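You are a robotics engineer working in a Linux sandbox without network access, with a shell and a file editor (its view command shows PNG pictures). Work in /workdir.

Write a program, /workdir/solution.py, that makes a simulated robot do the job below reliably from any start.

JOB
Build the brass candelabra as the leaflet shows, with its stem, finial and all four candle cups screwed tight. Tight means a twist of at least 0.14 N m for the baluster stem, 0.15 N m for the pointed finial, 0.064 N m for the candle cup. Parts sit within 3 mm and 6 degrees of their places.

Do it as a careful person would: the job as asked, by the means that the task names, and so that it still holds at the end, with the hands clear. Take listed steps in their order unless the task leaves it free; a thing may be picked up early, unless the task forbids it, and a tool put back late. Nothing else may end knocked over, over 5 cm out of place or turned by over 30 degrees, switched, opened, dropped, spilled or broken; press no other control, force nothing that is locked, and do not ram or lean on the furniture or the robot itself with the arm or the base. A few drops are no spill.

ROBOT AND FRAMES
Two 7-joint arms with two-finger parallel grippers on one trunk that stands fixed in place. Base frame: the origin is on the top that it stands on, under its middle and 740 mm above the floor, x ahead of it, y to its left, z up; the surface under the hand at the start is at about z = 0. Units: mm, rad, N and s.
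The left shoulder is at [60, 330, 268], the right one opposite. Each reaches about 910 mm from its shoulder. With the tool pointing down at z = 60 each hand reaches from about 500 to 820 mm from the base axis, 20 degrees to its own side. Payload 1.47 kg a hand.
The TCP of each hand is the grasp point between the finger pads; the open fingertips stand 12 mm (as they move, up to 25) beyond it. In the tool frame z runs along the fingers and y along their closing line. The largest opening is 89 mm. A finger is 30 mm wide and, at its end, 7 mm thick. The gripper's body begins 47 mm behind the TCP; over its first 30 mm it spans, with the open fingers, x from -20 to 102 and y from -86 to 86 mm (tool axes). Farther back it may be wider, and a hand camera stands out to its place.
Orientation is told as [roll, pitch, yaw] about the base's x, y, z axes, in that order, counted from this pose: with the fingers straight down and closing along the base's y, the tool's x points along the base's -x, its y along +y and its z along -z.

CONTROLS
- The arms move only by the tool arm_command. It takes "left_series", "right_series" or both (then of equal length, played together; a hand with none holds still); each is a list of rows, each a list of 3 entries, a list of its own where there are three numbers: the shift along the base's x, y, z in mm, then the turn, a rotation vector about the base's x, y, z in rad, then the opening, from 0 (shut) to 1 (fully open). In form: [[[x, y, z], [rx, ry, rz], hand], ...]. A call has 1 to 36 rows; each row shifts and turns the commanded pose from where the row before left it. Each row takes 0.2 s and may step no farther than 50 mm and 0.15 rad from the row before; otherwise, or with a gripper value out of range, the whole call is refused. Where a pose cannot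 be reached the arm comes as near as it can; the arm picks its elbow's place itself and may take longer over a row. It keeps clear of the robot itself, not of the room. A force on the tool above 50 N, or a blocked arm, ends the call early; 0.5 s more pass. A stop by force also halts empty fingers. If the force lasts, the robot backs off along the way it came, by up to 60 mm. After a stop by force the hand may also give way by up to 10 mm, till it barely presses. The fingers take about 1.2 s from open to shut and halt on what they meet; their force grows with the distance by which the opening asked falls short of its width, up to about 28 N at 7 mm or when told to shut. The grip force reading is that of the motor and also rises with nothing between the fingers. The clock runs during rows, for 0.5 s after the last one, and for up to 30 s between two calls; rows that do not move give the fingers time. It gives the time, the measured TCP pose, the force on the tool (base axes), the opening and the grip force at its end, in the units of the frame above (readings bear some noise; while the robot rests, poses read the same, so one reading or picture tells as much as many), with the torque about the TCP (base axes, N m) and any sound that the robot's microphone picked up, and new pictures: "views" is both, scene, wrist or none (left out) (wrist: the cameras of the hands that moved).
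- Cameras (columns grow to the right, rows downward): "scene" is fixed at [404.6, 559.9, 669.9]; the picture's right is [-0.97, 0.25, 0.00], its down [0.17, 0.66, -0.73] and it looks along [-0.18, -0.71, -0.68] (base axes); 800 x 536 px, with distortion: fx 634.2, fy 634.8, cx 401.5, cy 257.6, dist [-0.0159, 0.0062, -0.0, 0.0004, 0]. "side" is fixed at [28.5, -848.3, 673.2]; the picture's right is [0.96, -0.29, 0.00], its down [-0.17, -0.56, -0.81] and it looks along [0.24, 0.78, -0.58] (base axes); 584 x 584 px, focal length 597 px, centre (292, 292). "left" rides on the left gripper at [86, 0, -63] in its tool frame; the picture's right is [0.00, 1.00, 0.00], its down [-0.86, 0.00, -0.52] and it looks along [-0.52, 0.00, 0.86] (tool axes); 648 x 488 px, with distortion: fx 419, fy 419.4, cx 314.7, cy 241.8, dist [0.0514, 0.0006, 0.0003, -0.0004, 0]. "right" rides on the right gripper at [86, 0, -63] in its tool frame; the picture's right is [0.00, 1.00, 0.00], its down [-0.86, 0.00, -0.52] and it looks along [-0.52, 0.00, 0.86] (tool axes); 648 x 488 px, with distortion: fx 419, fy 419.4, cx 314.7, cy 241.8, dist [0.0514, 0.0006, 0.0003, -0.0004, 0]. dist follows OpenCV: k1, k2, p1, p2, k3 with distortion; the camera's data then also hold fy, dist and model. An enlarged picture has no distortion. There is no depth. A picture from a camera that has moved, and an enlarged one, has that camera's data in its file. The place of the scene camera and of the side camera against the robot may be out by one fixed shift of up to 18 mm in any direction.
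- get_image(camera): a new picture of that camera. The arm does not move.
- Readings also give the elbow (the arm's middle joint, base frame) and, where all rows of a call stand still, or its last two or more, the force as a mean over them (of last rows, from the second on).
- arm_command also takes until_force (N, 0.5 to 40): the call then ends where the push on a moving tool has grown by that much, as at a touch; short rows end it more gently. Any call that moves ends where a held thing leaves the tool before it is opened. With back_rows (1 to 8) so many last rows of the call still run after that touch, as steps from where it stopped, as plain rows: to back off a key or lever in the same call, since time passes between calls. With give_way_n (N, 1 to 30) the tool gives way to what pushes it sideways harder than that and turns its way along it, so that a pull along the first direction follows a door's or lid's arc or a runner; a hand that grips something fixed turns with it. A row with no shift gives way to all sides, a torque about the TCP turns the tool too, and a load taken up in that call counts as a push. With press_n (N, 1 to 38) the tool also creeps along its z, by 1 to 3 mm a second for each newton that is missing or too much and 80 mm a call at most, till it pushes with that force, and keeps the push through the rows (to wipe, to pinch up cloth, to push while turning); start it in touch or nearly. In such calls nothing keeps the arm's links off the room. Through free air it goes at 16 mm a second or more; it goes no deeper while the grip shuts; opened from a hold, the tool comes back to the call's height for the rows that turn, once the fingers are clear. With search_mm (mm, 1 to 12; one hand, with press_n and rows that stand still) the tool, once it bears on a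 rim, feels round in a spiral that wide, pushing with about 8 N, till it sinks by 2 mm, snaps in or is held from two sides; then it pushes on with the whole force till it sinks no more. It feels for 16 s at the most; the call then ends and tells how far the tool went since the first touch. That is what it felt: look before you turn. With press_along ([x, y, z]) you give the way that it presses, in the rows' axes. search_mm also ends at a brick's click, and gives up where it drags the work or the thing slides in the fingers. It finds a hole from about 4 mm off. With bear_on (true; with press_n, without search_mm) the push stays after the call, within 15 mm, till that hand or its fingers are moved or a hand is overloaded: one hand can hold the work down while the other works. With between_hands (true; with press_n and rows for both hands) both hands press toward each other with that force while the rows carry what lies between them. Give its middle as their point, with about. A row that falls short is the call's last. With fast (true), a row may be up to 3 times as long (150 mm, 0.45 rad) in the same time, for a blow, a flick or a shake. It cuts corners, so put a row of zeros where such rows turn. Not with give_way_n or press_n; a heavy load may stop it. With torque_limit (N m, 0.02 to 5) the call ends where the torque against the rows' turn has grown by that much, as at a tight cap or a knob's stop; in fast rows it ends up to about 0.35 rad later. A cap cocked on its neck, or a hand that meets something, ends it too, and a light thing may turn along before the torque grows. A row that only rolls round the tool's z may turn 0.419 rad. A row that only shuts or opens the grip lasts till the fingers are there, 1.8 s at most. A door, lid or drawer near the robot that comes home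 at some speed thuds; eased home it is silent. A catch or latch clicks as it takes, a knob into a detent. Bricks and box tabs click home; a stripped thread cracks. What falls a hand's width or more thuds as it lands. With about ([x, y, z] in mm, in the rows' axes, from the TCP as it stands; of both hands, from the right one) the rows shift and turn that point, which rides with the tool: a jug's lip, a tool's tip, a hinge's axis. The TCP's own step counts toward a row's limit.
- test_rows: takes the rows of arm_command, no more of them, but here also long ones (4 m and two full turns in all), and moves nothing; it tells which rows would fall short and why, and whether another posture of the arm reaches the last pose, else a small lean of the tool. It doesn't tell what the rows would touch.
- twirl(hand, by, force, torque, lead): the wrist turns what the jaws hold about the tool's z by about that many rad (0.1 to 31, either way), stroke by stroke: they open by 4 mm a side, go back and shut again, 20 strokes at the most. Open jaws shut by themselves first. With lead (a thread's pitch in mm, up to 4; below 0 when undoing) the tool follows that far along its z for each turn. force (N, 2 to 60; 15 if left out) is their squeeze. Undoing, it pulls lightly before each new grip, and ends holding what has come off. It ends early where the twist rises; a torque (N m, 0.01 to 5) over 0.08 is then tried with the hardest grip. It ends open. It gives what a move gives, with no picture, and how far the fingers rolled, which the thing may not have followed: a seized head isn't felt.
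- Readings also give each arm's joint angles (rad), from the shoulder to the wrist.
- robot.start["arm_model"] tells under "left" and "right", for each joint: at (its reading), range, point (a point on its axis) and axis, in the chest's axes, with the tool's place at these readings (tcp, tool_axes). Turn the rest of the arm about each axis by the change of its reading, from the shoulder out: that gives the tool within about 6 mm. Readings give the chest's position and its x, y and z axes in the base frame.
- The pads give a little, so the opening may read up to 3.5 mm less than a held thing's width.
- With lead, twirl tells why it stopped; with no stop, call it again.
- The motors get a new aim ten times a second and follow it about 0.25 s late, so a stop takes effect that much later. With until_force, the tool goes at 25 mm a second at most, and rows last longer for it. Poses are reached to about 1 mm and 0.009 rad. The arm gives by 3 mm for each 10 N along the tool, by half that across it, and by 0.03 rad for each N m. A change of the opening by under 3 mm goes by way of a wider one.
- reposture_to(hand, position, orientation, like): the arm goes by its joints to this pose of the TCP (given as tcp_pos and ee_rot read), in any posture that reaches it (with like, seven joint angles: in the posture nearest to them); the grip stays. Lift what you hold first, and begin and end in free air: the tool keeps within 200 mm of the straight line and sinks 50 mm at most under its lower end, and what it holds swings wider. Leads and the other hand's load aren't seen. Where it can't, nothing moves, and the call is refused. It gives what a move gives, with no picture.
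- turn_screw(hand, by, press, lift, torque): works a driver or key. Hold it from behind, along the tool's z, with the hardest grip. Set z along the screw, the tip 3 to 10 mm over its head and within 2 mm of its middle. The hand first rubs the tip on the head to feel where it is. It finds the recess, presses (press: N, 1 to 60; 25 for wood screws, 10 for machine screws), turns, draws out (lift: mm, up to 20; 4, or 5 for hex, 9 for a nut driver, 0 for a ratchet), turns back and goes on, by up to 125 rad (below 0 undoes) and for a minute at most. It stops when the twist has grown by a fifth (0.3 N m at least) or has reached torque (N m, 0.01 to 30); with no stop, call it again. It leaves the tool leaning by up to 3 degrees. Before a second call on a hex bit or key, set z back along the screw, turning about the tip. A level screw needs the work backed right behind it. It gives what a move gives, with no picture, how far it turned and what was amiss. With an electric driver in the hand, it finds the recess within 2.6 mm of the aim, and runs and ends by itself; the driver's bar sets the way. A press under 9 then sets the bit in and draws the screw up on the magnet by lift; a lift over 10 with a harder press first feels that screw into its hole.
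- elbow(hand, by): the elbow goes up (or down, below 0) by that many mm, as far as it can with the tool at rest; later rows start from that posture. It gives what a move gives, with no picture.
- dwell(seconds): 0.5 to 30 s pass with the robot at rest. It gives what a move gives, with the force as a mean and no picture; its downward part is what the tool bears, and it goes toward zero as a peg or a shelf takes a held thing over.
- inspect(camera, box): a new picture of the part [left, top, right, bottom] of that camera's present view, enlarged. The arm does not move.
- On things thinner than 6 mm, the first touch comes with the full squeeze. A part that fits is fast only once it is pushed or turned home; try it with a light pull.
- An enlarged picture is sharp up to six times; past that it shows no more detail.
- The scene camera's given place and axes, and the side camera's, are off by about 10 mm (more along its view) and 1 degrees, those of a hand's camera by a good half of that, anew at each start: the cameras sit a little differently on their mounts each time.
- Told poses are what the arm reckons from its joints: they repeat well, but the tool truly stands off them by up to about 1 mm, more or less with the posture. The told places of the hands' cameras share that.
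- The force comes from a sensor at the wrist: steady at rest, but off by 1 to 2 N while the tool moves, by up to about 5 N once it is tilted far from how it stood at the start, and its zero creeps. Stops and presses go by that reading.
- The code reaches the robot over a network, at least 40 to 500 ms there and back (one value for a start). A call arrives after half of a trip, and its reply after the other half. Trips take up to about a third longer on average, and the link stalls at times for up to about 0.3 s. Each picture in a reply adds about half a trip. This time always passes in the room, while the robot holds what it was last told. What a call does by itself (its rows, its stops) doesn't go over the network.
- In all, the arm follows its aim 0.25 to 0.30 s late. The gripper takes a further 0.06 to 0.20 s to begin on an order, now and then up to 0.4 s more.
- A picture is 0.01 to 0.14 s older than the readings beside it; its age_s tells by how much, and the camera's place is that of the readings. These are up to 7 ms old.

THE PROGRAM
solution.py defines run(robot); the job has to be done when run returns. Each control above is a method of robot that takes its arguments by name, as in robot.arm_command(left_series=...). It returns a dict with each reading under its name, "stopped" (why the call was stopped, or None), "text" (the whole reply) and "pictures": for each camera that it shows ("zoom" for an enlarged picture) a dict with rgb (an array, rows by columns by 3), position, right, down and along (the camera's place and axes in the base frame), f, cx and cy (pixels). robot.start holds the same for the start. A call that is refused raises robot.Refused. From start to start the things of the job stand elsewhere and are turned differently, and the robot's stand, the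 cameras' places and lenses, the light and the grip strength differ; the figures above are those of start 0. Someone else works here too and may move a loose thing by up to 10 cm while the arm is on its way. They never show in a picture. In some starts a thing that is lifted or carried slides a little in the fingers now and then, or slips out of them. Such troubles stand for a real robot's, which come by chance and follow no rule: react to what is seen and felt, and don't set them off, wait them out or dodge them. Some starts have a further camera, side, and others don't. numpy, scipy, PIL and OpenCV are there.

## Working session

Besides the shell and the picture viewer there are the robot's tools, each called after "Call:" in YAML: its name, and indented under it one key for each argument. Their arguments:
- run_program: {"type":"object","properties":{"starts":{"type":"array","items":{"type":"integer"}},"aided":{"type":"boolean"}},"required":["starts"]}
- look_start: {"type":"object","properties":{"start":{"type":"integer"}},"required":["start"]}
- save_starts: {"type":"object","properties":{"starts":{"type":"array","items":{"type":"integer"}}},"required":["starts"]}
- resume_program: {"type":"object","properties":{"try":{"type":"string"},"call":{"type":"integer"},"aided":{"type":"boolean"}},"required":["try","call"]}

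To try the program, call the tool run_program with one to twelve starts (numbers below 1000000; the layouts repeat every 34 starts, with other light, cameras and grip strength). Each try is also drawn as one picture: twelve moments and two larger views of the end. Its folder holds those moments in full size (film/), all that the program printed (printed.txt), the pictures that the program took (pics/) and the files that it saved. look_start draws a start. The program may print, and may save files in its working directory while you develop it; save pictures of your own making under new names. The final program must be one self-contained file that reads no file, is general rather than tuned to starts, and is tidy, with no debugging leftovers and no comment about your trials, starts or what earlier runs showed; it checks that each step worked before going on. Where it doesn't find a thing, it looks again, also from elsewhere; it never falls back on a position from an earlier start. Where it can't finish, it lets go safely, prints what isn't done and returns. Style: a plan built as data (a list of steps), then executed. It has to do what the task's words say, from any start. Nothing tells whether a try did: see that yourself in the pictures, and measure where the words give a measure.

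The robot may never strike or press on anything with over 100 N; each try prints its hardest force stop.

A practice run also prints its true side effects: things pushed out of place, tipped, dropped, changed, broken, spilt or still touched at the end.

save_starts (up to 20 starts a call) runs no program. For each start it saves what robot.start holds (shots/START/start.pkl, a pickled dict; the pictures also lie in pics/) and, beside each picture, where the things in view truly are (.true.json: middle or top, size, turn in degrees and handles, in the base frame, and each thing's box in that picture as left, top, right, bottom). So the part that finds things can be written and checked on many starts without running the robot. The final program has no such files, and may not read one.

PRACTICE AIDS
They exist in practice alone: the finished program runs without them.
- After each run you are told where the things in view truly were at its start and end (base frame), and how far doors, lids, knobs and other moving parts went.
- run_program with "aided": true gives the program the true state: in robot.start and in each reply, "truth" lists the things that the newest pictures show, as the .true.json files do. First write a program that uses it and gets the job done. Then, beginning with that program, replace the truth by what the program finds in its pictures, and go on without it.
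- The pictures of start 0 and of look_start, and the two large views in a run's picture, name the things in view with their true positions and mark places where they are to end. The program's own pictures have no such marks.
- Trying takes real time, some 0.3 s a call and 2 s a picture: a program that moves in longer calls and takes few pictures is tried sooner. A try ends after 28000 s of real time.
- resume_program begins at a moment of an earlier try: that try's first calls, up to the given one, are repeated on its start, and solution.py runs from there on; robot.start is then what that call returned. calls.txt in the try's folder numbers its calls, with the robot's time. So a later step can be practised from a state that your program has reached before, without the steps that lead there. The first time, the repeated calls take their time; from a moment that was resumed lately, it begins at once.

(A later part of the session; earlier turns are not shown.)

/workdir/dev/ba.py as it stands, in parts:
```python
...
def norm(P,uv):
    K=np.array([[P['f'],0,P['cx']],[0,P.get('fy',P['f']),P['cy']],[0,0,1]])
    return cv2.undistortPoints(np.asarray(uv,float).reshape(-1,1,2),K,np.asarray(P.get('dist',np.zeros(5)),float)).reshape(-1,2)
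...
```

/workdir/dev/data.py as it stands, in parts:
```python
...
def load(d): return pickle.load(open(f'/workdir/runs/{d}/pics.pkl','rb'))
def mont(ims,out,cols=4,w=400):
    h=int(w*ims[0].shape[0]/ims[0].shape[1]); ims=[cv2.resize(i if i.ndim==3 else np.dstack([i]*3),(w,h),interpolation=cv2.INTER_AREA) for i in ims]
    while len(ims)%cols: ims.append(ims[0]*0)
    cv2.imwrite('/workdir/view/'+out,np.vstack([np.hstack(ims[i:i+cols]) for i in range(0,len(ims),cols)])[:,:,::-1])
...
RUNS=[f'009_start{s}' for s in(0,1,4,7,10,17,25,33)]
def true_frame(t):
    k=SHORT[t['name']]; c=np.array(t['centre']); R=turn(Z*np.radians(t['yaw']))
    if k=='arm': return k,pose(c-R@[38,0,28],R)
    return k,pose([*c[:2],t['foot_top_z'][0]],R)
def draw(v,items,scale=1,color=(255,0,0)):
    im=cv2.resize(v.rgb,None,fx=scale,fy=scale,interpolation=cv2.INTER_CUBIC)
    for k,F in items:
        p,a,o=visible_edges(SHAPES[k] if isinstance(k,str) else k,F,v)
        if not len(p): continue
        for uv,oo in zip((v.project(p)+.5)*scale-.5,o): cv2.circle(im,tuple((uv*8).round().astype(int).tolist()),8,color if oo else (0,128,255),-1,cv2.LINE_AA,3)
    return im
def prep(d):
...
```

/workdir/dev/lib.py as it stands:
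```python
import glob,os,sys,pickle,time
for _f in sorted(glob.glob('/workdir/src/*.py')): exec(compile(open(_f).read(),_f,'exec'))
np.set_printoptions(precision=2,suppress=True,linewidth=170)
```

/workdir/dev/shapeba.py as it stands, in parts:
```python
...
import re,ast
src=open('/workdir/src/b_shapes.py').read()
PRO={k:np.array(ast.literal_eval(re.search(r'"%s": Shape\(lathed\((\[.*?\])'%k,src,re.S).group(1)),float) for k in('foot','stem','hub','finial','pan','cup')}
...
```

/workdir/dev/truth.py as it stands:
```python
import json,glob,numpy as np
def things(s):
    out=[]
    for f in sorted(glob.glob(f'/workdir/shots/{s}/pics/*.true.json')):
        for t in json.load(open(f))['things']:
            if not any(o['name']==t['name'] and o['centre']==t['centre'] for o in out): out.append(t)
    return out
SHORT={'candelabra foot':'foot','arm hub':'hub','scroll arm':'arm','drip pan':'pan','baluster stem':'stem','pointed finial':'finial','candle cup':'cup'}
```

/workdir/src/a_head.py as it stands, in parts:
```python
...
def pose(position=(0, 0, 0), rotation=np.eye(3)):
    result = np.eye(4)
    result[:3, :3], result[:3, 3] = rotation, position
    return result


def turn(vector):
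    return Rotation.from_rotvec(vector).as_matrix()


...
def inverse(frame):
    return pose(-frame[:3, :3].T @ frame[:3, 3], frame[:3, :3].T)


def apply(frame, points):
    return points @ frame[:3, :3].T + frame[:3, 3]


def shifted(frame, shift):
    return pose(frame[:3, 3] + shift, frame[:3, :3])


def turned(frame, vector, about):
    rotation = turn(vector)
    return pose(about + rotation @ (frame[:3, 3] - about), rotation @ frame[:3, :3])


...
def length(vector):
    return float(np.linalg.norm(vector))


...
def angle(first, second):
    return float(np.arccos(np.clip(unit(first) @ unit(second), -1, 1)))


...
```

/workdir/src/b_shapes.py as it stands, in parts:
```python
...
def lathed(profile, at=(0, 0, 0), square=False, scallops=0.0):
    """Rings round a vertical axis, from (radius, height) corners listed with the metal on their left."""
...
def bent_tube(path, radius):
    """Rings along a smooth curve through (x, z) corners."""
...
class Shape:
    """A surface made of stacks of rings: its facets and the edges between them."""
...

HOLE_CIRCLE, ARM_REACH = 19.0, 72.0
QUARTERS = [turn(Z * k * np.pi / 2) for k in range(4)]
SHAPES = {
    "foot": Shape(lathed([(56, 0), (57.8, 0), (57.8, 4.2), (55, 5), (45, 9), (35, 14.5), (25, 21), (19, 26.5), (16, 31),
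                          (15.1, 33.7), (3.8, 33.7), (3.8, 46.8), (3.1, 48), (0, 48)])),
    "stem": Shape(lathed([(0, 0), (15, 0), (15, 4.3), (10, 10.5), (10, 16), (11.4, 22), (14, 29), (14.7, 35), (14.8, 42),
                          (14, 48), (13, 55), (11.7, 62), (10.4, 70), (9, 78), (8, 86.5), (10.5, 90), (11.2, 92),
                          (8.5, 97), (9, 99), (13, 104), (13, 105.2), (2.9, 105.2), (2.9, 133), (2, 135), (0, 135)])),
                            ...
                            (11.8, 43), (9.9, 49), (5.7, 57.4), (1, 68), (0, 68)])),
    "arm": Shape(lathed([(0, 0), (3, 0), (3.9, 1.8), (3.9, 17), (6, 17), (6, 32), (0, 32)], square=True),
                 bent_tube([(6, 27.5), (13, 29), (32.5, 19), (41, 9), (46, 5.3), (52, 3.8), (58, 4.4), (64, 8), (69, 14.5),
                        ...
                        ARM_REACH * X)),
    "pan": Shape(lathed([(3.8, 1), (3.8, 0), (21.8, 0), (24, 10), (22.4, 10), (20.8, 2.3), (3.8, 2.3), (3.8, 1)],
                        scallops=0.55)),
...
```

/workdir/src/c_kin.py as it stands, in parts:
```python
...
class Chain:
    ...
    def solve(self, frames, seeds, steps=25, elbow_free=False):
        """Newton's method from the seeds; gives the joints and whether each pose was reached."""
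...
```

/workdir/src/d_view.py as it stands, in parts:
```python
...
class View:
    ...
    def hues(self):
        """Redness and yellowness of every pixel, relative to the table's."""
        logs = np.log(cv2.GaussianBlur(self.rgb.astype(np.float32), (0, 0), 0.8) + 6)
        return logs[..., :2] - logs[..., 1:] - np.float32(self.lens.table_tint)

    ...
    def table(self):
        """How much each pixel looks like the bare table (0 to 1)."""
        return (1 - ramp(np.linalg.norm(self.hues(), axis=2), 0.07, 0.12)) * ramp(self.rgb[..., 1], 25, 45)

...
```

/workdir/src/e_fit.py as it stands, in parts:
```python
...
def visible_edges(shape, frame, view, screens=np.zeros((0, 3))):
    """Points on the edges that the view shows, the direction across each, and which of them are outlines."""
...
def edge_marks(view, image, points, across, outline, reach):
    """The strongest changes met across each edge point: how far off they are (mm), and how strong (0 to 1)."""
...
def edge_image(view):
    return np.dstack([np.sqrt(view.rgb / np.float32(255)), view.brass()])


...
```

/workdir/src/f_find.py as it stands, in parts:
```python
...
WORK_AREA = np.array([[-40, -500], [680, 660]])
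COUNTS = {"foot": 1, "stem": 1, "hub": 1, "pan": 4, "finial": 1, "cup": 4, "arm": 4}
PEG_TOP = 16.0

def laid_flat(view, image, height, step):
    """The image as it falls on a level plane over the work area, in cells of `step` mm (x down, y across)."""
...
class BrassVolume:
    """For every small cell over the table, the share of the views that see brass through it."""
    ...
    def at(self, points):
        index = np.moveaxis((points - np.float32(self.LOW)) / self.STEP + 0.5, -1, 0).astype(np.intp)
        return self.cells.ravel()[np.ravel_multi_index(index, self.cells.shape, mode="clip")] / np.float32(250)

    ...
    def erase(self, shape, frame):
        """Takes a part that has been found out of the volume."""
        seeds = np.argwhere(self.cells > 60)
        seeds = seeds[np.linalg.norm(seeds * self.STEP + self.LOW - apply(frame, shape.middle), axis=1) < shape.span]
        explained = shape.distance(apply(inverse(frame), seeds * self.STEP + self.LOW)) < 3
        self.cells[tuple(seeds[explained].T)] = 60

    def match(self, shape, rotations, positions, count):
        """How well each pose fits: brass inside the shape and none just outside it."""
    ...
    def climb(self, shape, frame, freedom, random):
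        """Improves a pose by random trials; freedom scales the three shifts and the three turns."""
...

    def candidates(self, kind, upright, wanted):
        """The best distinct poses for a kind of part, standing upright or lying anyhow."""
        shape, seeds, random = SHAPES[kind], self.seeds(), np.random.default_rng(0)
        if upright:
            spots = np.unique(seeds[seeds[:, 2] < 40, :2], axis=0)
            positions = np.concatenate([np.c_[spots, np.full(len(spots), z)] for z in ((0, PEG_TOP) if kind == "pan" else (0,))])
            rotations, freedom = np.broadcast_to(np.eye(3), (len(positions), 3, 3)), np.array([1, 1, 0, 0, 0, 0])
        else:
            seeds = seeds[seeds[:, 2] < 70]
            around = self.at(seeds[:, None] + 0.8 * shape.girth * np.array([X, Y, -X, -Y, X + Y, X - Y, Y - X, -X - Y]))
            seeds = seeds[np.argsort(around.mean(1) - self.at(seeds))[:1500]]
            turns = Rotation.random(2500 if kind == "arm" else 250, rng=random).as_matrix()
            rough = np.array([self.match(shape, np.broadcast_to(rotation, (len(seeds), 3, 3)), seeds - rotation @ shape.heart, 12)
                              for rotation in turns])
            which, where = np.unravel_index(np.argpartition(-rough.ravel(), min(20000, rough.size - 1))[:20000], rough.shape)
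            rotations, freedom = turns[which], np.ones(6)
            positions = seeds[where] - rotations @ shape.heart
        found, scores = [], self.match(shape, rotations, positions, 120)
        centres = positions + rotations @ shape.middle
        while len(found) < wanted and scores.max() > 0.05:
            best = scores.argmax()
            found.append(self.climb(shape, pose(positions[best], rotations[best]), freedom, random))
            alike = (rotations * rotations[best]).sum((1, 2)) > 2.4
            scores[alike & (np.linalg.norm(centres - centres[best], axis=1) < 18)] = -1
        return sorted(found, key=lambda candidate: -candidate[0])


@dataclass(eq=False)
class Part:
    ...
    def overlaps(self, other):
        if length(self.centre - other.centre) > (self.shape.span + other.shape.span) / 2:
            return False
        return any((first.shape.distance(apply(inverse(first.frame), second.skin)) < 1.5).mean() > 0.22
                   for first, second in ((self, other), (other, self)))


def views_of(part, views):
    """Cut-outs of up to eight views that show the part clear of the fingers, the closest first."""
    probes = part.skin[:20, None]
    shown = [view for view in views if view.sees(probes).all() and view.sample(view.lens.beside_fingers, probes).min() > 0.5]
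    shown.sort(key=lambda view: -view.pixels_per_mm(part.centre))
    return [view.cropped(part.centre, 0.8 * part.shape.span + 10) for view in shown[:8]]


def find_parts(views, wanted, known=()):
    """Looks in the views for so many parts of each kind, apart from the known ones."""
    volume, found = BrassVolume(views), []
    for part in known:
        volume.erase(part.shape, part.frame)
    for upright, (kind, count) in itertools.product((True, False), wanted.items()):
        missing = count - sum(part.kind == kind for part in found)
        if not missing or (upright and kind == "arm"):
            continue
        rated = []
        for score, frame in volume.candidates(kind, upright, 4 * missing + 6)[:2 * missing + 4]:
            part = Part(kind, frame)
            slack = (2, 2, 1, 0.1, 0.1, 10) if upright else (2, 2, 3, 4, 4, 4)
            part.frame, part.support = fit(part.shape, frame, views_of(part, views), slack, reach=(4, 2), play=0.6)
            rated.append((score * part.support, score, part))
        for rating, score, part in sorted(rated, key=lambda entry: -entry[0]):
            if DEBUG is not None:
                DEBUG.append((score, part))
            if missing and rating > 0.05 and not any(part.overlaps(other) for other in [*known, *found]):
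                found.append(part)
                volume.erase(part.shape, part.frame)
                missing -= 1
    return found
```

View /workdir/view/a.png

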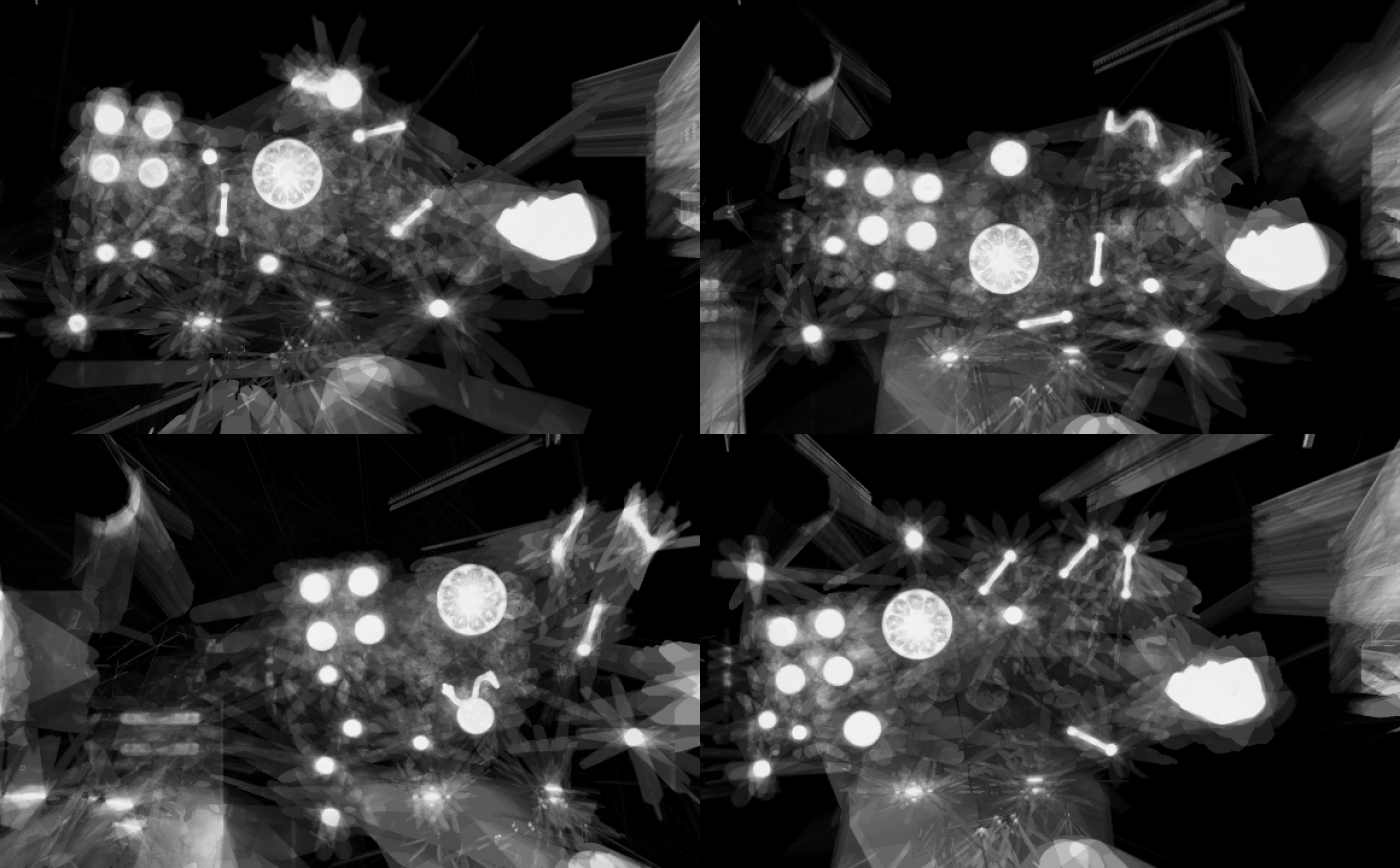

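```bash
cd /workdir; python - <<'E'
s=open('src/f_find.py').read()
i=s.index('    def candidates(self'); j=s.index('@dataclass(eq=False)')
s=s[:i]+'''    def upright_poses(self, kind):
        seeds = self.seeds()
        spots = np.unique(seeds[seeds[:, 2] < 40, :2], axis=0)
        positions = np.concatenate([np.c_[spots, np.full(len(spots), z)] for z in ((0, PEG_TOP) if kind == "pan" else (0,))])
        return np.broadcast_to(np.eye(3), (len(positions), 3, 3)), positions

    def tumbled_poses(self, kind, random):
        """For the cells that stand out most in each patch of the table, the turns that suit them best."""
        shape, seeds = SHAPES[kind], self.seeds()
        seeds = seeds[(seeds[:, 2] > 0) & (seeds[:, 2] < 60)]
        ring = 0.6 * shape.girth * np.array([turn(Z * k * np.pi / 4) @ X for k in range(8)])
        standing_out = self.at(seeds) - self.at(seeds[:, None] + ring).mean(1)
        seeds = seeds[np.argsort(-standing_out)[:np.sum(standing_out > 0.1)]]
        patch = seeds[:, :2] // 16 @ [1, 1000]
        seeds = seeds[np.sort(np.concatenate([np.flatnonzero(patch == label)[:6] for label in np.unique(patch)] + [[]]).astype(int))[:900]]
        turns = Rotation.random(4000 if kind == "arm" else 400, rng=random).as_matrix()
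        probes = np.float32((shape.inside[:16] - shape.heart) @ turns.transpose(0, 2, 1))
        best = np.array([np.argsort(-self.at(probes + np.float32(seed)).sum(1))[:30] for seed in seeds], int).ravel()
        return turns[best], np.repeat(seeds, 30, 0) - turns[best] @ shape.heart

    def candidates(self, kind, upright, wanted):
        """The best distinct poses for a kind of part, standing upright or lying anyhow, with their scores."""
        shape, random = SHAPES[kind], np.random.default_rng(0)
        rotations, positions = self.upright_poses(kind) if upright else self.tumbled_poses(kind, random)
        if not len(positions):
            return []
        freedom = np.array([1, 1, 0, 0, 0, 0] if upright else [1] * 6)
        best = distinct(kind, self.match(shape, rotations, positions, 100), rotations, positions, 14, wanted * (2 if upright else 8))
        scores, frames = map(np.array, zip(*(self.climb(shape, pose(positions[i], rotations[i]), freedom, random) for i in best)))
        return [(scores[i], frames[i]) for i in distinct(kind, scores, frames[:, :3, :3], frames[:, :3, 3], 10, wanted)]


def distinct(kind, scores, rotations, positions, apart, count):
    """The numbers of the best poses, leaving out those that are much like a better one."""
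    marks = np.array([(0, 0, 0), (ARM_REACH, 0, 58), (55, 0, 4)] if kind == "arm" else [(0, 0, 0), (0, 0, max(SHAPES[kind].height, 30))])
    marks = marks @ rotations.transpose(0, 2, 1) + positions[:, None]
    left, chosen = np.argsort(-scores), []
    while len(left) and len(chosen) < count:
        chosen.append(left[0])
        left = left[np.linalg.norm(marks[left] - marks[left[0]], axis=2).max(1) > apart]
    return chosen


'''+s[j:]
s=s.replace("volume.candidates(kind, upright, 4 * missing + 6)[:2 * missing + 4]","volume.candidates(kind, upright, 2 * missing + 4)")
s=s.replace('''COUNTS = {"foot": 1, "stem": 1, "hub": 1, "pan": 4, "finial": 1, "cup": 4, "arm": 4}''','''COUNTS = {"foot": 1, "stem": 1, "pan": 4, "hub": 1, "finial": 1, "cup": 4, "arm": 4}''')
open('src/f_find.py','w').write(s)
E
cat > /tmp/v.py <<'E'
exec(open('/workdir/dev/data.py').read())
ims=[];A=[]
for d in RUNS:
    lens,V,T,G,C=prep(d); W=[v for v in V if v.tag=='survey']; B=BrassVolume(W)
    for t in T:
        if 'scroll' not in t['name']: k,F=true_frame(t); B.erase(SHAPES[k],F)
    t0=time.time(); c0=B.candidates('arm',False,12); print(d,round(time.time()-t0,1),end=' ')
    for s,F in c0[:7]:
        m=apply(F,SHAPES['arm'].middle); t=min(T,key=lambda t:length(t['centre']-m)); print(f"{s*100:.0f}:{length(t['centre']-m):.0f},{np.degrees(angle(F[:3,2],Z)):.0f}/{t['tilt']}",end=' ')
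    for t,g in G:
        if 'scroll' not in t['name']: continue
        c=[F for s,F in c0 if length(apply(F,SHAPES['arm'].middle)-t['centre'])<15]
        if not c: print('MISS',t); continue
        F=max((fit(SHAPES['arm'],F,g,(3,3,3,5,5,5),reach=(8,5,2,1)) for F in c[:3]),key=lambda c:c[1])[0]
        F,s=fit(SHAPES['arm'],F,g,(3,3,3,3,3,3)); print('|',t['tilt'],round(np.degrees(angle(F[:3,2],Z))),(apply(F,SHAPES['arm'].middle)-t['centre']).round(1),round(s,2),apply(F,SHAPES['arm'].points)[:,2].min().round(1),end='')
        A.append((F,g,s))
        if t['tilt']>30: ims+=[draw(v,[('arm',F)],1)[40:-40,70:-70] for v in g[:3:2]]
    print()
for F,g,s in A:
    for v in g: v.lens.beside_fingers=None; v.truth=None
pickle.dump(A,open('/workdir/dev/arms.pkl','wb'))
mont(ims[:6],'a.png',3,508)
E
python /tmp/v.py
```

```text
009_start0 2.7 55:1,3/1 53:1,2/1 44:2,6/10 42:2,9/10 41:2,17/21 34:4,15/21 32:25,31/1 | 10 10 [0.2 0.6 0. ] 0.34 -1.1| 21 21 [-0.7 -0.6  0.2] 0.25 -1.0
009_start1 2.6 54:1,2/1 52:1,1/1 52:1,3/1 45:2,17/1 45:2,13/1 44:2,15/1 34:17,161/1 | 1 0 [-0.6 -0.4 -0.1] 0.37 -1.5MISS {'name': 'scroll arm', 'centre': [77.0, 125.0, 8.0], 'size': [88.0, 20.0, 60.0], 'yaw': 81.0, 'tilt': 82, 'foot_top_z': [-7.0, 22.0]}

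009_start4 2.6 58:1,1/1 54:1,3/1 51:2,13/1 45:1,11/10 43:1,76/74 35:6,11/1 34:24,43/1 
009_start7 2.4 53:2,1/1 52:1,5/1 47:1,4/0 43:4,14/1 42:2,15/0 39:2,72/72 33:0,20/1 | 72 73 [ 0.3 -0.2 -1.4] 0.23 -1.7| 1 0 [-1.  -0.1 -0.2] 0.32 -1.6
009_start10 2.4 53:2,2/1 50:2,5/1 49:2,1/1 43:1,116/114 38:1,27/1 38:17,168/1 37:19,157/1 | 114 114 [-0.6 -0.4 -2.1] 0.26 -1.7| 1 1 [ 0.2 -0.1 -1. ] 0.36 -2.3
009_start17 2.5 53:1,3/1 53:1,2/1 53:1,4/1 42:3,59/59 38:6,7/1 34:17,161/1 32:23,43/1 | 59 59 [ 1.2 -0.5 -1.2] 0.28 -1.9| 1 1 [ 0.6 -0.  -0.2] 0.34 -1.5
009_start25 2.7 55:1,2/1 54:1,2/1 54:1,1/1 54:1,2/1 44:3,15/1 32:23,47/1 31:22,53/1 | 1 0 [-0.4 -0.4  0. ] 0.32 -1.4
009_start33 2.5 55:1,1/1 55:1,2/1 51:1,4/1 44:3,79/79 43:3,16/1 32:16,161/1 32:24,38/1 | 79 79 [ 0.6  0.1 -0.8] 0.26 -1.1| 1 1 [-0.4 -0.3 -0.6] 0.38 -2.0
```

View /workdir/view/a.png

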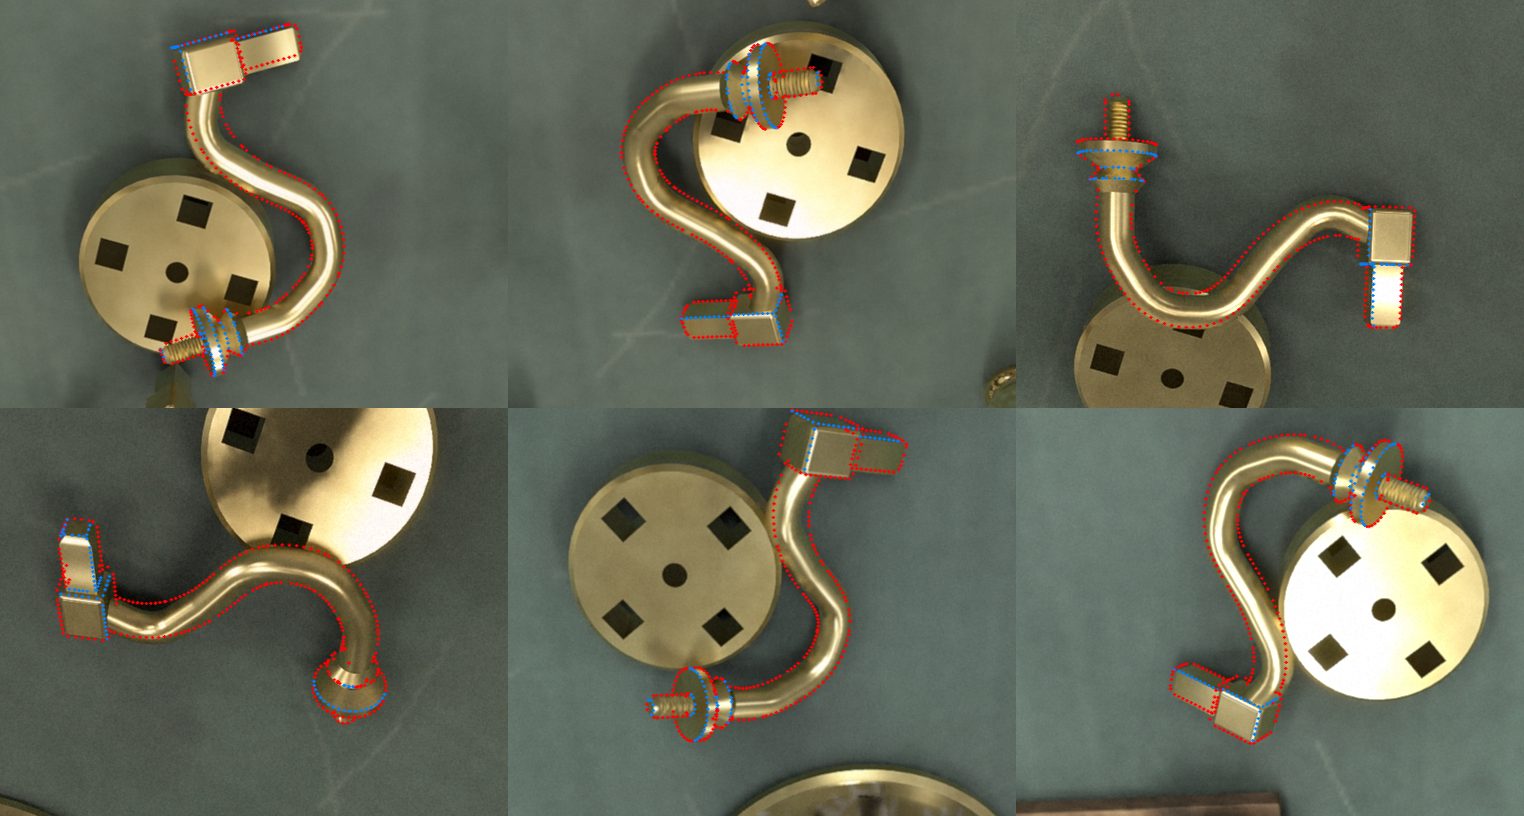

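```bash
cd /workdir; cat > dev/armba.py <<'E'
exec(open('/workdir/dev/data.py').read())
A=[[F,g] for F,g,s in pickle.load(open('/workdir/dev/arms.pkl','rb')) if s>.2]
BL=np.array([(0,0),(3,0),(3.9,1.2),(3.9,17),(5.6,17),(5.6,32),(0,32)],float)
PA=np.array([(5.6,27.5),(14,30),(23,27),(32.5,19),(41,9.5),(49,4.6),(58,4.8),(66,10),(71,19),(72,27),(72,34)],float)
ST=np.array([(4.2,34),(7,37),(4.5,40),(10,43.5),(10,46.3),(2.9,46.3),(2.9,57),(2,58.3),(0,58.3)],float); EX=np.array([4.2,72.])
P0=[x.copy() for x in(BL,PA,ST)]; o1=BL.size;o2=o1+PA.size;o3=o2+ST.size;oO=o3+2;N=oO+6*len(A)
def near(q,pr):
    s=pr[1:]-pr[:-1]; t=np.clip(((q[:,None]-pr[:-1])*s).sum(2)/(s*s).sum(1),0,1); seg=np.linalg.norm(q[:,None]-pr[:-1]-t[...,None]*s,axis=2).argmin(1); return seg,t[np.arange(len(q)),seg]
for it in range(8):
    S=SHAPES['arm']=Shape(lathed(BL,square=True),bent_tube(PA,EX[0]),lathed(ST,EX[1]*X)); H=np.zeros((N,N)); b=np.zeros(N); res=[]
    for i,(F,g) in enumerate(A):
        for v in g:
            p,a,ol=visible_edges(S,F,v); pl,st=edge_marks(v,edge_image(v),p,a,ol,2.5)
            ww=st*np.exp(-.5*(pl/(1.3 if it<4 else .6))**2); ii=ww.argmax(1); rr=np.arange(len(p)); ok=ww[rr,ii]>.15
            p,a,pl=p[ok],a[ok],pl[rr,ii][ok]; l=apply(inverse(F),p); al=a@F[:3,:3]; j=np.zeros((len(p),N)); rr=np.arange(len(p))
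            blk=l[:,0]<BL[4,0]+.2; stud=(l[:,0]>55)&(l[:,2]>ST[0,1]); tube=~blk&~stud
            m=np.abs(l[:,:2]).max(1); d=l[:,:2]-[EX[1],0]; rad=np.linalg.norm(d,axis=1)
            for msk,o,pr,q,ar in((blk,0,BL,np.c_[m,l[:,2]],(al[:,:2]*l[:,:2]).sum(1)/np.maximum(m,.1)),(tube,o1,PA,l[:,::2],al[:,0]),(stud,o2,ST,np.c_[rad,l[:,2]],(al[:,:2]*d).sum(1)/np.maximum(rad,.1))):
                seg,t=near(q,pr)
                for c,w in((seg,1-t),(seg+1,t)): j[rr,o+2*c]+=msk*w*ar; j[rr,o+2*c+1]+=msk*w*al[:,2]
            j[:,o3]=tube; j[:,o3+1]=stud*al[:,0]; j[:,oO+6*i:oO+6*i+6]=np.c_[a,np.cross(p-F[:3,3],a)/50]
            w=1/(1+(pl/(.6 if it<4 else .3))**2); H+=j.T@(j*w[:,None]); b+=j.T@(pl*w); res.append(np.median(abs(pl)))
    for o,p,p0,sg in zip((0,o1,o2),(BL,PA,ST),P0,(.5,1,.7)):
        sg=np.full(p.shape,sg); sg[p0==0]=1e-3; ix=np.arange(o,o+p.size); H[ix,ix]+=1/sg.ravel()**2; b[ix]+=((p0-p)/sg**2).ravel()
        for c in range(len(p)-1):
            for ax in(0,1):
                if p0[c,ax]==p0[c+1,ax]: e=np.zeros(N); e[o+2*c+ax]=1; e[o+2*c+2+ax]=-1; H+=np.outer(e,e)*3000; b+=e*3000*(p[c+1,ax]-p[c,ax])
    x=np.linalg.solve(H+.01*np.eye(N),b)
    for o,p in zip((0,o1,o2,o3),(BL,PA,ST,EX)): p+=x[o:o+p.size].reshape(p.shape)
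    for i,o in enumerate(A): y=x[oO+6*i:oO+6*i+6]; o[0]=shifted(turned(o[0],y[3:]/50,o[0][:3,3]),y[:3])
    print(it,np.mean(res).round(3),EX)
for p in(BL,PA,ST): print([tuple(c) for c in p.round(1).tolist()])
print([(round(np.degrees(np.arcsin(F[2,0])),1),round(apply(F,S.points)[:,2].min(),1),round(F[2,3],1)) for F,g in A])
mont([cv2.resize(draw(v,[('arm',F)],2)[120:-120,200:-200],None,fx=1,fy=1) for F,g in A if abs(F[2,2])<.35 for v in g[:1]][:3],'a.png',3,600)
E
python dev/armba.py 2>&1 | sed 's/np.float[0-9]*//g'
```

```text
0 0.301 [ 4.27 71.83]
1 0.237 [ 4.29 71.73]
2 0.228 [ 4.3  71.68]
3 0.225 [ 4.3  71.66]
4 0.196 [ 4.31 71.61]
5 0.191 [ 4.31 71.57]
6 0.19 [ 4.31 71.55]
7 0.189 [ 4.31 71.54]
[(-0.0, 0.0), (2.5, 0.0), (4.0, 2.0), (4.0, 17.1), (5.5, 17.1), (5.5, 31.8), (0.0, 31.8)]
[(5.3, 25.4), (17.3, 30.4), (21.7, 28.3), (32.2, 17.7), (41.6, 6.7), (47.2, 4.1), (60.2, 5.2), (64.9, 9.3), (71.2, 20.5), (71.6, 26.8), (71.6, 34.0)]
[(4.3, 33.9), (7.0, 36.8), (4.7, 39.8), (10.0, 43.3), (10.0, 45.9), (2.7, 46.0), (2.7, 57.4), (1.8, 57.8), (-0.0, 57.8)]
[((9.5), (-0.6), (-0.3)), ((20.8), (-0.3), (0.3)), ((0.3), (-1.0), (-0.4)), ((8.3), (-0.1), (3.3)), ((0.3), (-1.5), (-1.0)), ((7.0), (-0.9), (18.2)), ((0.4), (-2.2), (-1.6)), ((-0.1), (-0.8), (1.8)), ((0.3), (-1.3), (-0.8)), ((0.2), (-1.3), (-0.6)), ((-8.7), (-0.2), (12.2)), ((0.3), (-1.7), (-1.1))]
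```

View /workdir/view/a.png

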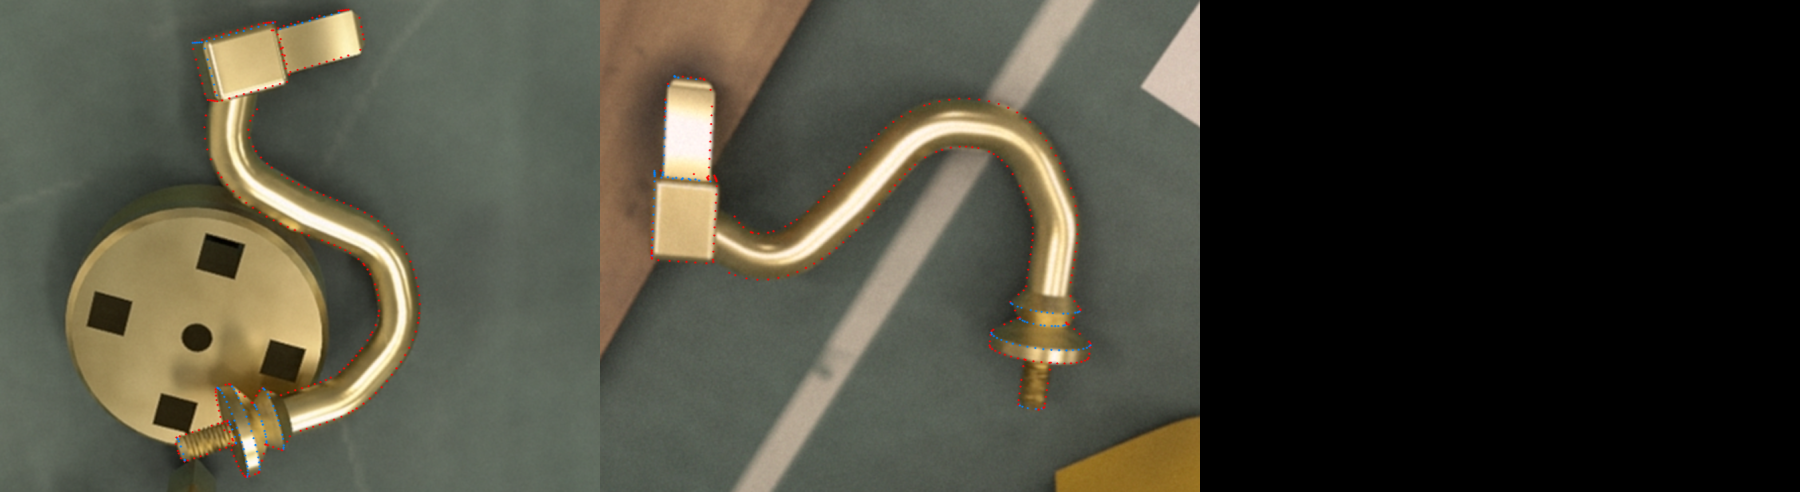

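```bash
cd /workdir; python - <<'E'
s=open('src/b_shapes.py').read()
i=s.index('    "arm": Shape('); j=s.index('    "pan": Shape(')
s=s[:i]+'''    "arm": Shape(lathed([(0, 0), (3, 0), (4, 1.6), (4, 17), (5.5, 17), (5.5, 31.8), (0, 31.8)], square=True),
                 bent_tube([(5.3, 25.4), (17.3, 30.3), (21.7, 28.3), (32.2, 17.7), (41.6, 6.9), (47.2, 4.3), (60.2, 5.3),
                            (64.9, 9.3), (71.2, 20.5), (71.7, 26.8), (71.7, 34)], 4.3),
                 lathed([(4.3, 34), (7, 36.8), (4.7, 39.8), (10, 43.3), (10, 46), (2.7, 46), (2.7, 57), (1.9, 58), (0, 58)],
                        ARM_REACH * X)),
'''+s[j:]
s=s.replace("HOLE_CIRCLE, ARM_REACH = 19.0, 72.0","HOLE_CIRCLE, ARM_REACH = 19.0, 71.7")
open('src/b_shapes.py','w').write(s)
s=open('src/f_find.py').read()
i=s.index('def find_parts(')
s=s[:i]+'''def best_fit(kind, frame, views, slack, **options):
    """Fits a part to the views, trying several turns where its holes or scallops make that matter."""
    repeat, tries = {"hub": (np.pi / 2, 5), "pan": (np.pi / 6, 2)}.get(kind, (0, 1))
    starts = [frame @ pose(rotation=turn(Z * repeat * k / tries)) for k in range(tries)]
    return Part(kind, *max((fit(SHAPES[kind], start, views, slack, **options) for start in starts), key=lambda fitted: fitted[1]))


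def find_parts(views, wanted, known=()):
    """Looks in the views for so many parts of each kind, apart from the known ones; the plainest are taken first."""
    volume, found = BrassVolume(views), []
    for part in known:
        volume.erase(part.shape, part.frame)
    for (upright, needed), kind in itertools.product(((True, 0.55), (False, 0.6), (False, 0.55), (True, 0.4), (False, 0.4)), wanted):
        missing = wanted[kind] - sum(part.kind == kind for part in found)
        if not missing or (upright and kind == "arm"):
            continue
        rated = []
        for score, frame in volume.candidates(kind, upright, missing + 3):
            slack = (2, 2, 1, 0.1, 0.1, 10) if upright else (2, 2, 3, 5, 5, 5)
            part = best_fit(kind, frame, views_of(Part(kind, frame), views), slack, reach=(4, 2), play=0.6)
            rated.append((score * part.support / USUAL_RATING[kind], part))
        for rating, part in sorted(rated, key=lambda entry: -entry[0]):
            if DEBUG is not None:
                DEBUG.append((rating, part))
            if missing and rating > needed and not any(part.overlaps(other) for other in [*known, *found]):
                found.append(part)
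                volume.erase(part.shape, part.frame)
                missing -= 1
    return found
'''
s=s.replace("PEG_TOP = 16.0",'''USUAL_RATING = {"foot": 0.056, "stem": 0.125, "pan": 0.082, "hub": 0.072, "finial": 0.2, "cup": 0.125, "arm": 0.14}
PEG_TOP = 16.0''')
open('src/f_find.py','w').write(s)
E
cat > dev/findtest.py <<'E'
exec(open('/workdir/dev/data.py').read())
for d in RUNS[int(sys.argv[1])::2]:
    lens,V,T,G,C=prep(d); W=[v for v in V if v.tag=='survey']; DEBUG=[]
    t0=time.time(); P=find_parts(W,COUNTS); print(d,round(time.time()-t0,1),len(P),end=' '); pickle.dump(P,open(f'/workdir/runs/{d}/parts.pkl','wb'))
    for k in COUNTS:
        out=[]
        for s,p in DEBUG:
            if p.kind!=k: continue
            t=min(T,key=lambda t:length(t['centre']-p.centre)); e=length(t['centre']-p.centre)
            out.append((p in P,s,f"{SHORT[t['name']][0]}{e:.0f}"+(f"({np.degrees(p.tilt)-t['tilt']:.0f})" if k=='arm' else ''),e))
        print(k,*[f"{s*100:.0f}{n}" for a,s,n,e in out if a],'x',*[f"{s*100:.0f}{n}" for a,s,n,e in sorted(out,key=lambda o:-o[1]) if not a and e>4][:1],end='|')
    print()
E
python dev/findtest.py 0 > /tmp/o0 2>&1 & python dev/findtest.py 1; wait; cat /tmp/o0
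```

```text
009_start1 28.1 16 foot 96f0 x 15p5|stem 86s2 x 15c47|pan 90p2 89p2 89p2 86p1 x 28p13|hub 117h2 x 22p12|finial 109f2 x 22a33|cup 96c2 81c2 71c3 68c1 x 15a25|arm 133a1(-0) 119a1(-0) 95a0(-1) 62a1(1) x 31a9(145)|
009_start7 27.8 16 foot 115f0 x 15p5|stem 107s2 x 19c46|pan 103p0 101p1 95p0 95p1 x 26p12|hub 75h1 x 25p12|finial 95f2 x 18a34|cup 120c2 112c2 97c2 77c1 x 12a24|arm 123a1(-0) 121a1(-0) 99a1(0) 63a2(-1) x 27a22(37)|
009_start17 27.5 16 foot 102f1 x 16a189|stem 97s1 x 15c47|pan 93p2 91p1 89p1 86p2 x 29p13|hub 90h1 x 24p13|finial 95f2 x 30a33|cup 107c2 96c2 85c2 71c2 x 21a27|arm 134a1(-0) 133a0(-0) 103a1(-0) 62a2(-2) x|
009_start33 26.4 16 foot 94f1 x 20p5|stem 77s1 x 16c47|pan 101p1 95p1 93p1 90p1 x 28p13|hub 146h1 x 25p13|finial 102f2 x 22a33|cup 117c2 110c2 102c2 94c2 x 14a28|arm 123a1(-0) 116a0(-0) 97a1(-0) 61a2(-1) x 27a24(165)|
009_start0 27.8 16 foot 115f1 x 19p5|stem 110s2 x 13c47|pan 114p1 113p1 107p1 102p1 x 25p17|hub 98h1 x 26p13|finial 109f1 x 23a33|cup 110c2 104c2 102c2 90c2 x 15c150|arm 136a1(-0) 134a1(-0) 103a1(-0) 84a0(-0) x 26a5(-4)|
009_start4 32.0 16 foot 97f1 x 16a260|stem 104s1 x 15c47|pan 98p2 97p1 88p1 83p1 x 25p13|hub 126h1 x 23p13|finial 104f1 x 25a33|cup 89c2 87c2 82c2 80c2 x 15a25|arm 148a1(-1) 136a1(-1) 107a0(-0) 58a1(-0) x 22a24(32)|
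009_start10 25.2 16 foot 110f1 x 14p4|stem 115s2 x 16c46|pan 130p2 128p1 121p1 109p1 x 36p13|hub 116h2 x 27p12|finial 92f2 x 23a33|cup 125c2 119c2 106c2 85c2 x 22a26|arm 135a2(-1) 100a2(-0) 97a2(-1) 74a2(-2) x 39a6(144)|
009_start25 28.8 16 foot 104f1 x 17p5|stem 101s2 x 19c45|pan 111p1 107p2 107p1 100p2 x 31p12|hub 147h1 x 25p12|finial 100f2 x 23a32|cup 132c2 110c2 89c1 82c2 x 15a29|arm 136a1(-0) 134a1(-1) 133a1(-1) 131a0(-0) x 39a10(146)|
```

```bash
cd /workdir; cat > /tmp/v.py <<'E'
exec(open('/workdir/dev/data.py').read())
def height_map(views,step=4.0):
    ims=[]
    for v in views:
        lg=np.log(cv2.GaussianBlur(v.rgb[...,1].astype(np.float32),(0,0),1.2)+6); tb=v.table(); hu=cv2.GaussianBlur(v.hues(),(0,0),1)
        lg-=np.median(lg[tb>.5]) if (tb>.5).mean()>.02 else 4.4
        f=np.dstack([hu*[3,2],.6*lg+2.5*(lg-cv2.GaussianBlur(lg,(0,0),4))]); w=v.lens.beside_fingers
        ims.append((np.float32(np.dstack([f*w[...,None],w])),np.float32(np.dstack([(f**2).sum(2)*w,tb*w]))))
    C=[];TB=[];zs=np.r_[0:60:4,60:270:8]
    for z in zs:
        a=sum(laid_flat(v,i[0],z,step) for v,i in zip(views,ims)); b=sum(laid_flat(v,i[1],z,step) for v,i in zip(views,ims)); n=a[...,3]
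        var=(b[...,0]-(a[...,:3]**2).sum(2)/np.maximum(n,1e-3)+.15)/np.maximum(n-1,.3)
        C.append(cv2.blur(np.sqrt(np.maximum(var,0)),(3,3))); TB.append(b[...,1]/np.maximum(n,1))
        if z==0: n0=n
    C=np.array(C);TB=np.array(TB); return zs,C,TB,n0
out=[]
for d in ('009_start0','009_start10'):
    lens,V,T,G,C=prep(d); W=[v for v in V if v.tag=='survey']; t0=time.time()
    zs,C,TB,n0=height_map(W); print(time.time()-t0)
    col=lambda H:cv2.applyColorMap(np.uint8(np.sqrt(np.clip(H,0,260)/260)*255),cv2.COLORMAP_TURBO)[...,::-1]
    hull=((TB<.12)*zs[:,None,None]).max(0)
    C2=C+(TB>.15)*(zs>0)[:,None,None]*1.+zs[:,None,None]*.0002; H=zs[C2.argmin(0)]*(C2.min(0)<.45); H=ndimage.median_filter(H,3)
    ortho=np.uint8(np.clip(sum(laid_flat(v,np.float32(v.rgb)*v.lens.beside_fingers[...,None],0,4) for v in W)/np.maximum(n0,1)[...,None]*1.3,0,255))
    out+=[ortho,col(hull),col(H)]
mont(out,'a.png',3,580)
E
python /tmp/v.py
```

```text
5.266935110092163
4.807380199432373
```

View /workdir/view/a.png

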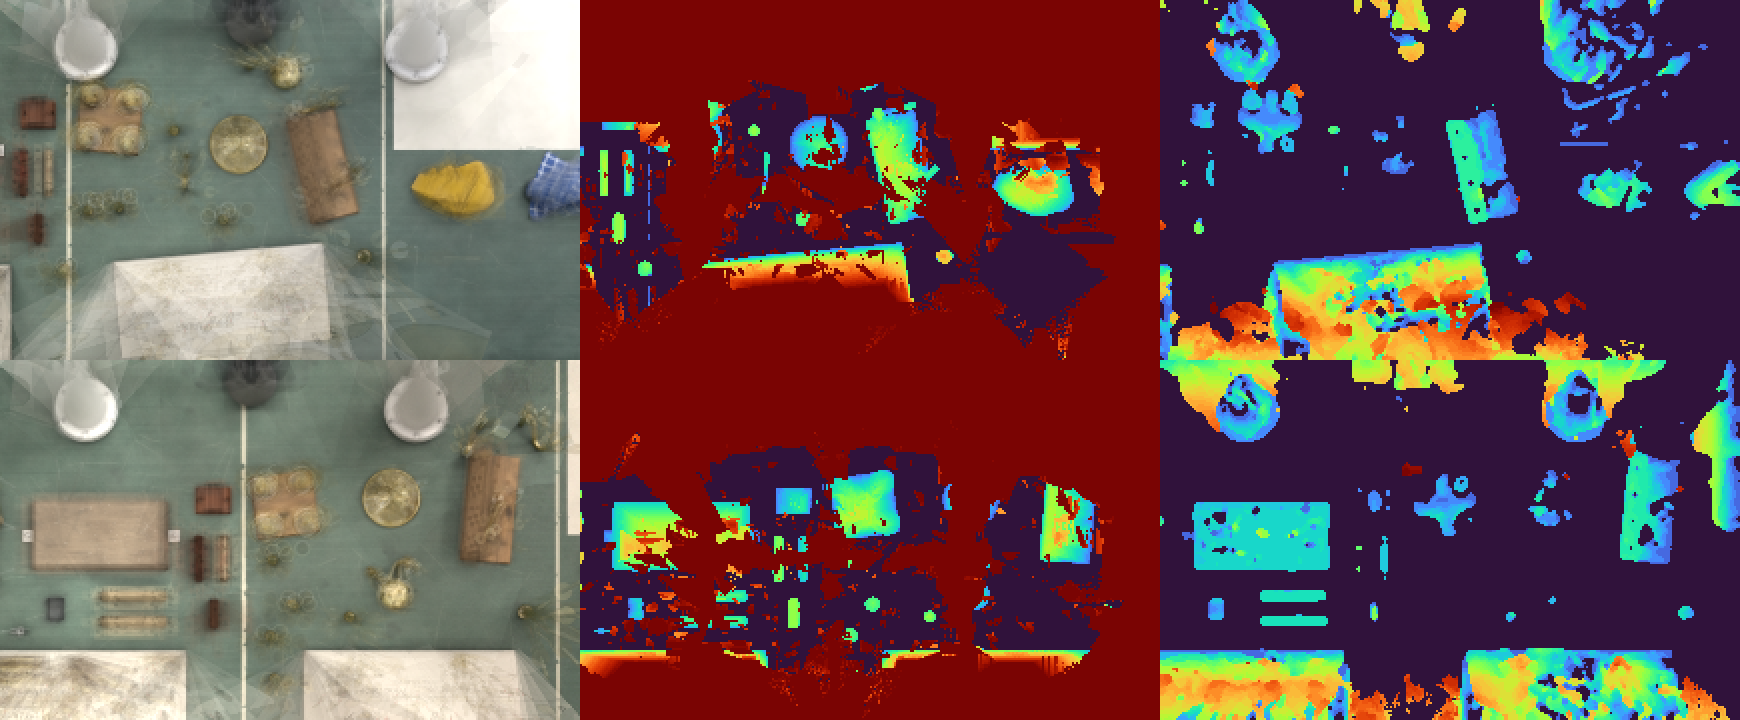

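```bash
cd /workdir; sed -n '20,32p' runs/009_start10/log.txt | cut -c1-150; ls runs/008_start46; grep -n -i "stem" runs/008_start46/printed.txt runs/008_start46/log.txt 2>/dev/null | head -5 | cut -c1-200; sed -n '8,40p' runs/008_start46/log.txt 2>/dev/null| cut -c1-230 || true; grep -h TEST runs/010_start10/log.txt | cut -c1-330 | sed -n '1,40p' | awk 'NR%6==0'
```

```text
[98] l go t=54.5 p=[300.0, 429.8, 319.6] r=[0.002, 0.004, 2.751] F=[-0.3, 0.0, -0.1] T=[0.0, -0.05, -0.01] gap=89.0 q=[-0.824, -0.801, 0.279, 2.405, 0
[104] l go t=56.7 p=[300.0, 429.8, 320.0] r=[-0.002, 0.002, -1.958] F=[-0.4, -0.1, 0.0] T=[0.01, -0.05, -0.01] gap=89.0 q=[-1.286, -0.953, 0.536, 2.38
[111] l go t=58.9 p=[299.8, 429.6, 320.0] r=[0.003, 0.004, -0.393] F=[-0.2, 0.0, -0.1] T=[0.01, -0.03, -0.01] gap=89.0 q=[-1.742, -1.227, 0.667, 2.337
[122] l rep [ 0.12 -0.37  0.    2.2  -0.    1.31 -2.36] t=64.3 p=[427.4, 287.2, 300.0] r=[0.002, 0.0, 0.67] F=[0.2, 0.1, -0.1] T=[-0.02, 0.03, 0.0] ga
[125] l rep [ 0.12 -0.29  0.    2.46 -0.    0.98 -2.36] t=65.6 p=[427.5, 286.7, 189.6] r=[0.004, 0.002, 0.672] F=[-0.3, 0.2, -0.3] T=[-0.03, -0.05, 0.
[126] l go t=66.5 p=[427.5, 286.9, 189.7] r=[0.002, 0.0, 0.672] F=[-0.1, -0.2, -0.2] T=[0.03, -0.01, 0.0] gap=89.0 q=[0.131, -0.29, -0.012, 2.452, -0.
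[131] l go t=68.7 p=[427.6, 287.2, 190.5] r=[0.004, 0.0, 2.238] F=[-0.2, -0.1, -0.3] T=[0.02, -0.01, -0.01] gap=89.0 q=[-0.056, -0.291, 0.164, 2.449, 
[136] l go t=70.8 p=[426.8, 286.8, 189.6] r=[0.004, -0.004, -2.475] F=[-0.1, 0.0, -0.2] T=[0.0, -0.01, 0.0] gap=89.0 q=[-0.251, -0.311, 0.347, 2.454, 
[144] l go t=73.0 p=[427.4, 287.0, 190.4] r=[0.0, -0.003, -0.902] F=[-0.3, 0.2, 0.1] T=[-0.03, -0.04, 0.0] gap=89.0 q=[-0.517, -0.356, 0.597, 2.449, 0
[149] l go t=74.5 p=[426.8, 287.3, 300.1] r=[0.002, -0.003, -0.901] F=[-0.1, -0.1, 0.0] T=[0.02, 0.0, -0.01] gap=89.0 q=[-0.513, -0.443, 0.517, 2.201,
[157] l rep [-0.5  -0.07  0.    1.92 -0.    1.3  -2.36] t=80.5 p=[462.1, 548.5, 300.4] r=[-0.002, 0.0, 1.281] F=[-0.3, 0.1, 0.0] T=[-0.02, -0.04, 0.0]
[160] l rep [-0.5  -0.04  0.    2.08 -0.    1.1  -2.36] t=81.6 p=[462.0, 548.1, 229.6] r=[-0.002, 0.0, 1.283] F=[0.0, 0.0, -0.1] T=[0.0, 0.01, 0.0] ga
[161] l go t=82.5 p=[462.0, 548.0, 230.0] r=[-0.002, 0.0, 1.283] F=[-0.1, 0.1, 0.0] T=[-0.01, -0.01, 0.0] gap=89.0 q=[-0.445, -0.042, -0.051, 2.082, -
calls.txt
film
film.png
pics
pics.pkl
printed.txt
solution.py
runs/008_start46/printed.txt:16:  pic 0 scene stem [374, 299, 439, 348]
runs/008_start46/printed.txt:17:   TRUTH {'name': 'baluster stem', 'centre': [306.0, 61.0, 116.0], 'size': [30.0, 30.0, 135.0], 'yaw': -64.0, 'tilt': 1, 'foot_top_z': [48.0, 183.0]}
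runs/008_start46/printed.txt:19:  pic 1 scene stem [374, 299, 439, 348]
runs/008_start46/printed.txt:20:   TRUTH {'name': 'baluster stem', 'centre': [306.0, 62.0, 111.0], 'size': [30.0, 30.0, 135.0], 'yaw': -5.0, 'tilt': 0, 'foot_top_z': [44.0, 179.0]}
runs/008_start46/printed.txt:25:  pic 2 scene stem [374, 299, 439, 348]
  TEST left  [  52. -104.   40.] every row is in reach
  TEST right  [ 145. -279.   40.] right hand would fall short: row 2, 3, 4, 5, 6, 7, 8, 9, 10 (row 2: the arm would meet the robot's body; short by 6.0 mm and 0.0 rad; no clear posture reaches the last pose from here; it does with the tool turned by [-0.506, 0.122, 0.0] rad about the base axes)
  TEST left  [380.   0. 380.] every row is in reach
  TEST left  [380.   0. 365.] every row is in reach
  TEST left  [380.   0. 360.] every row is in reach
```

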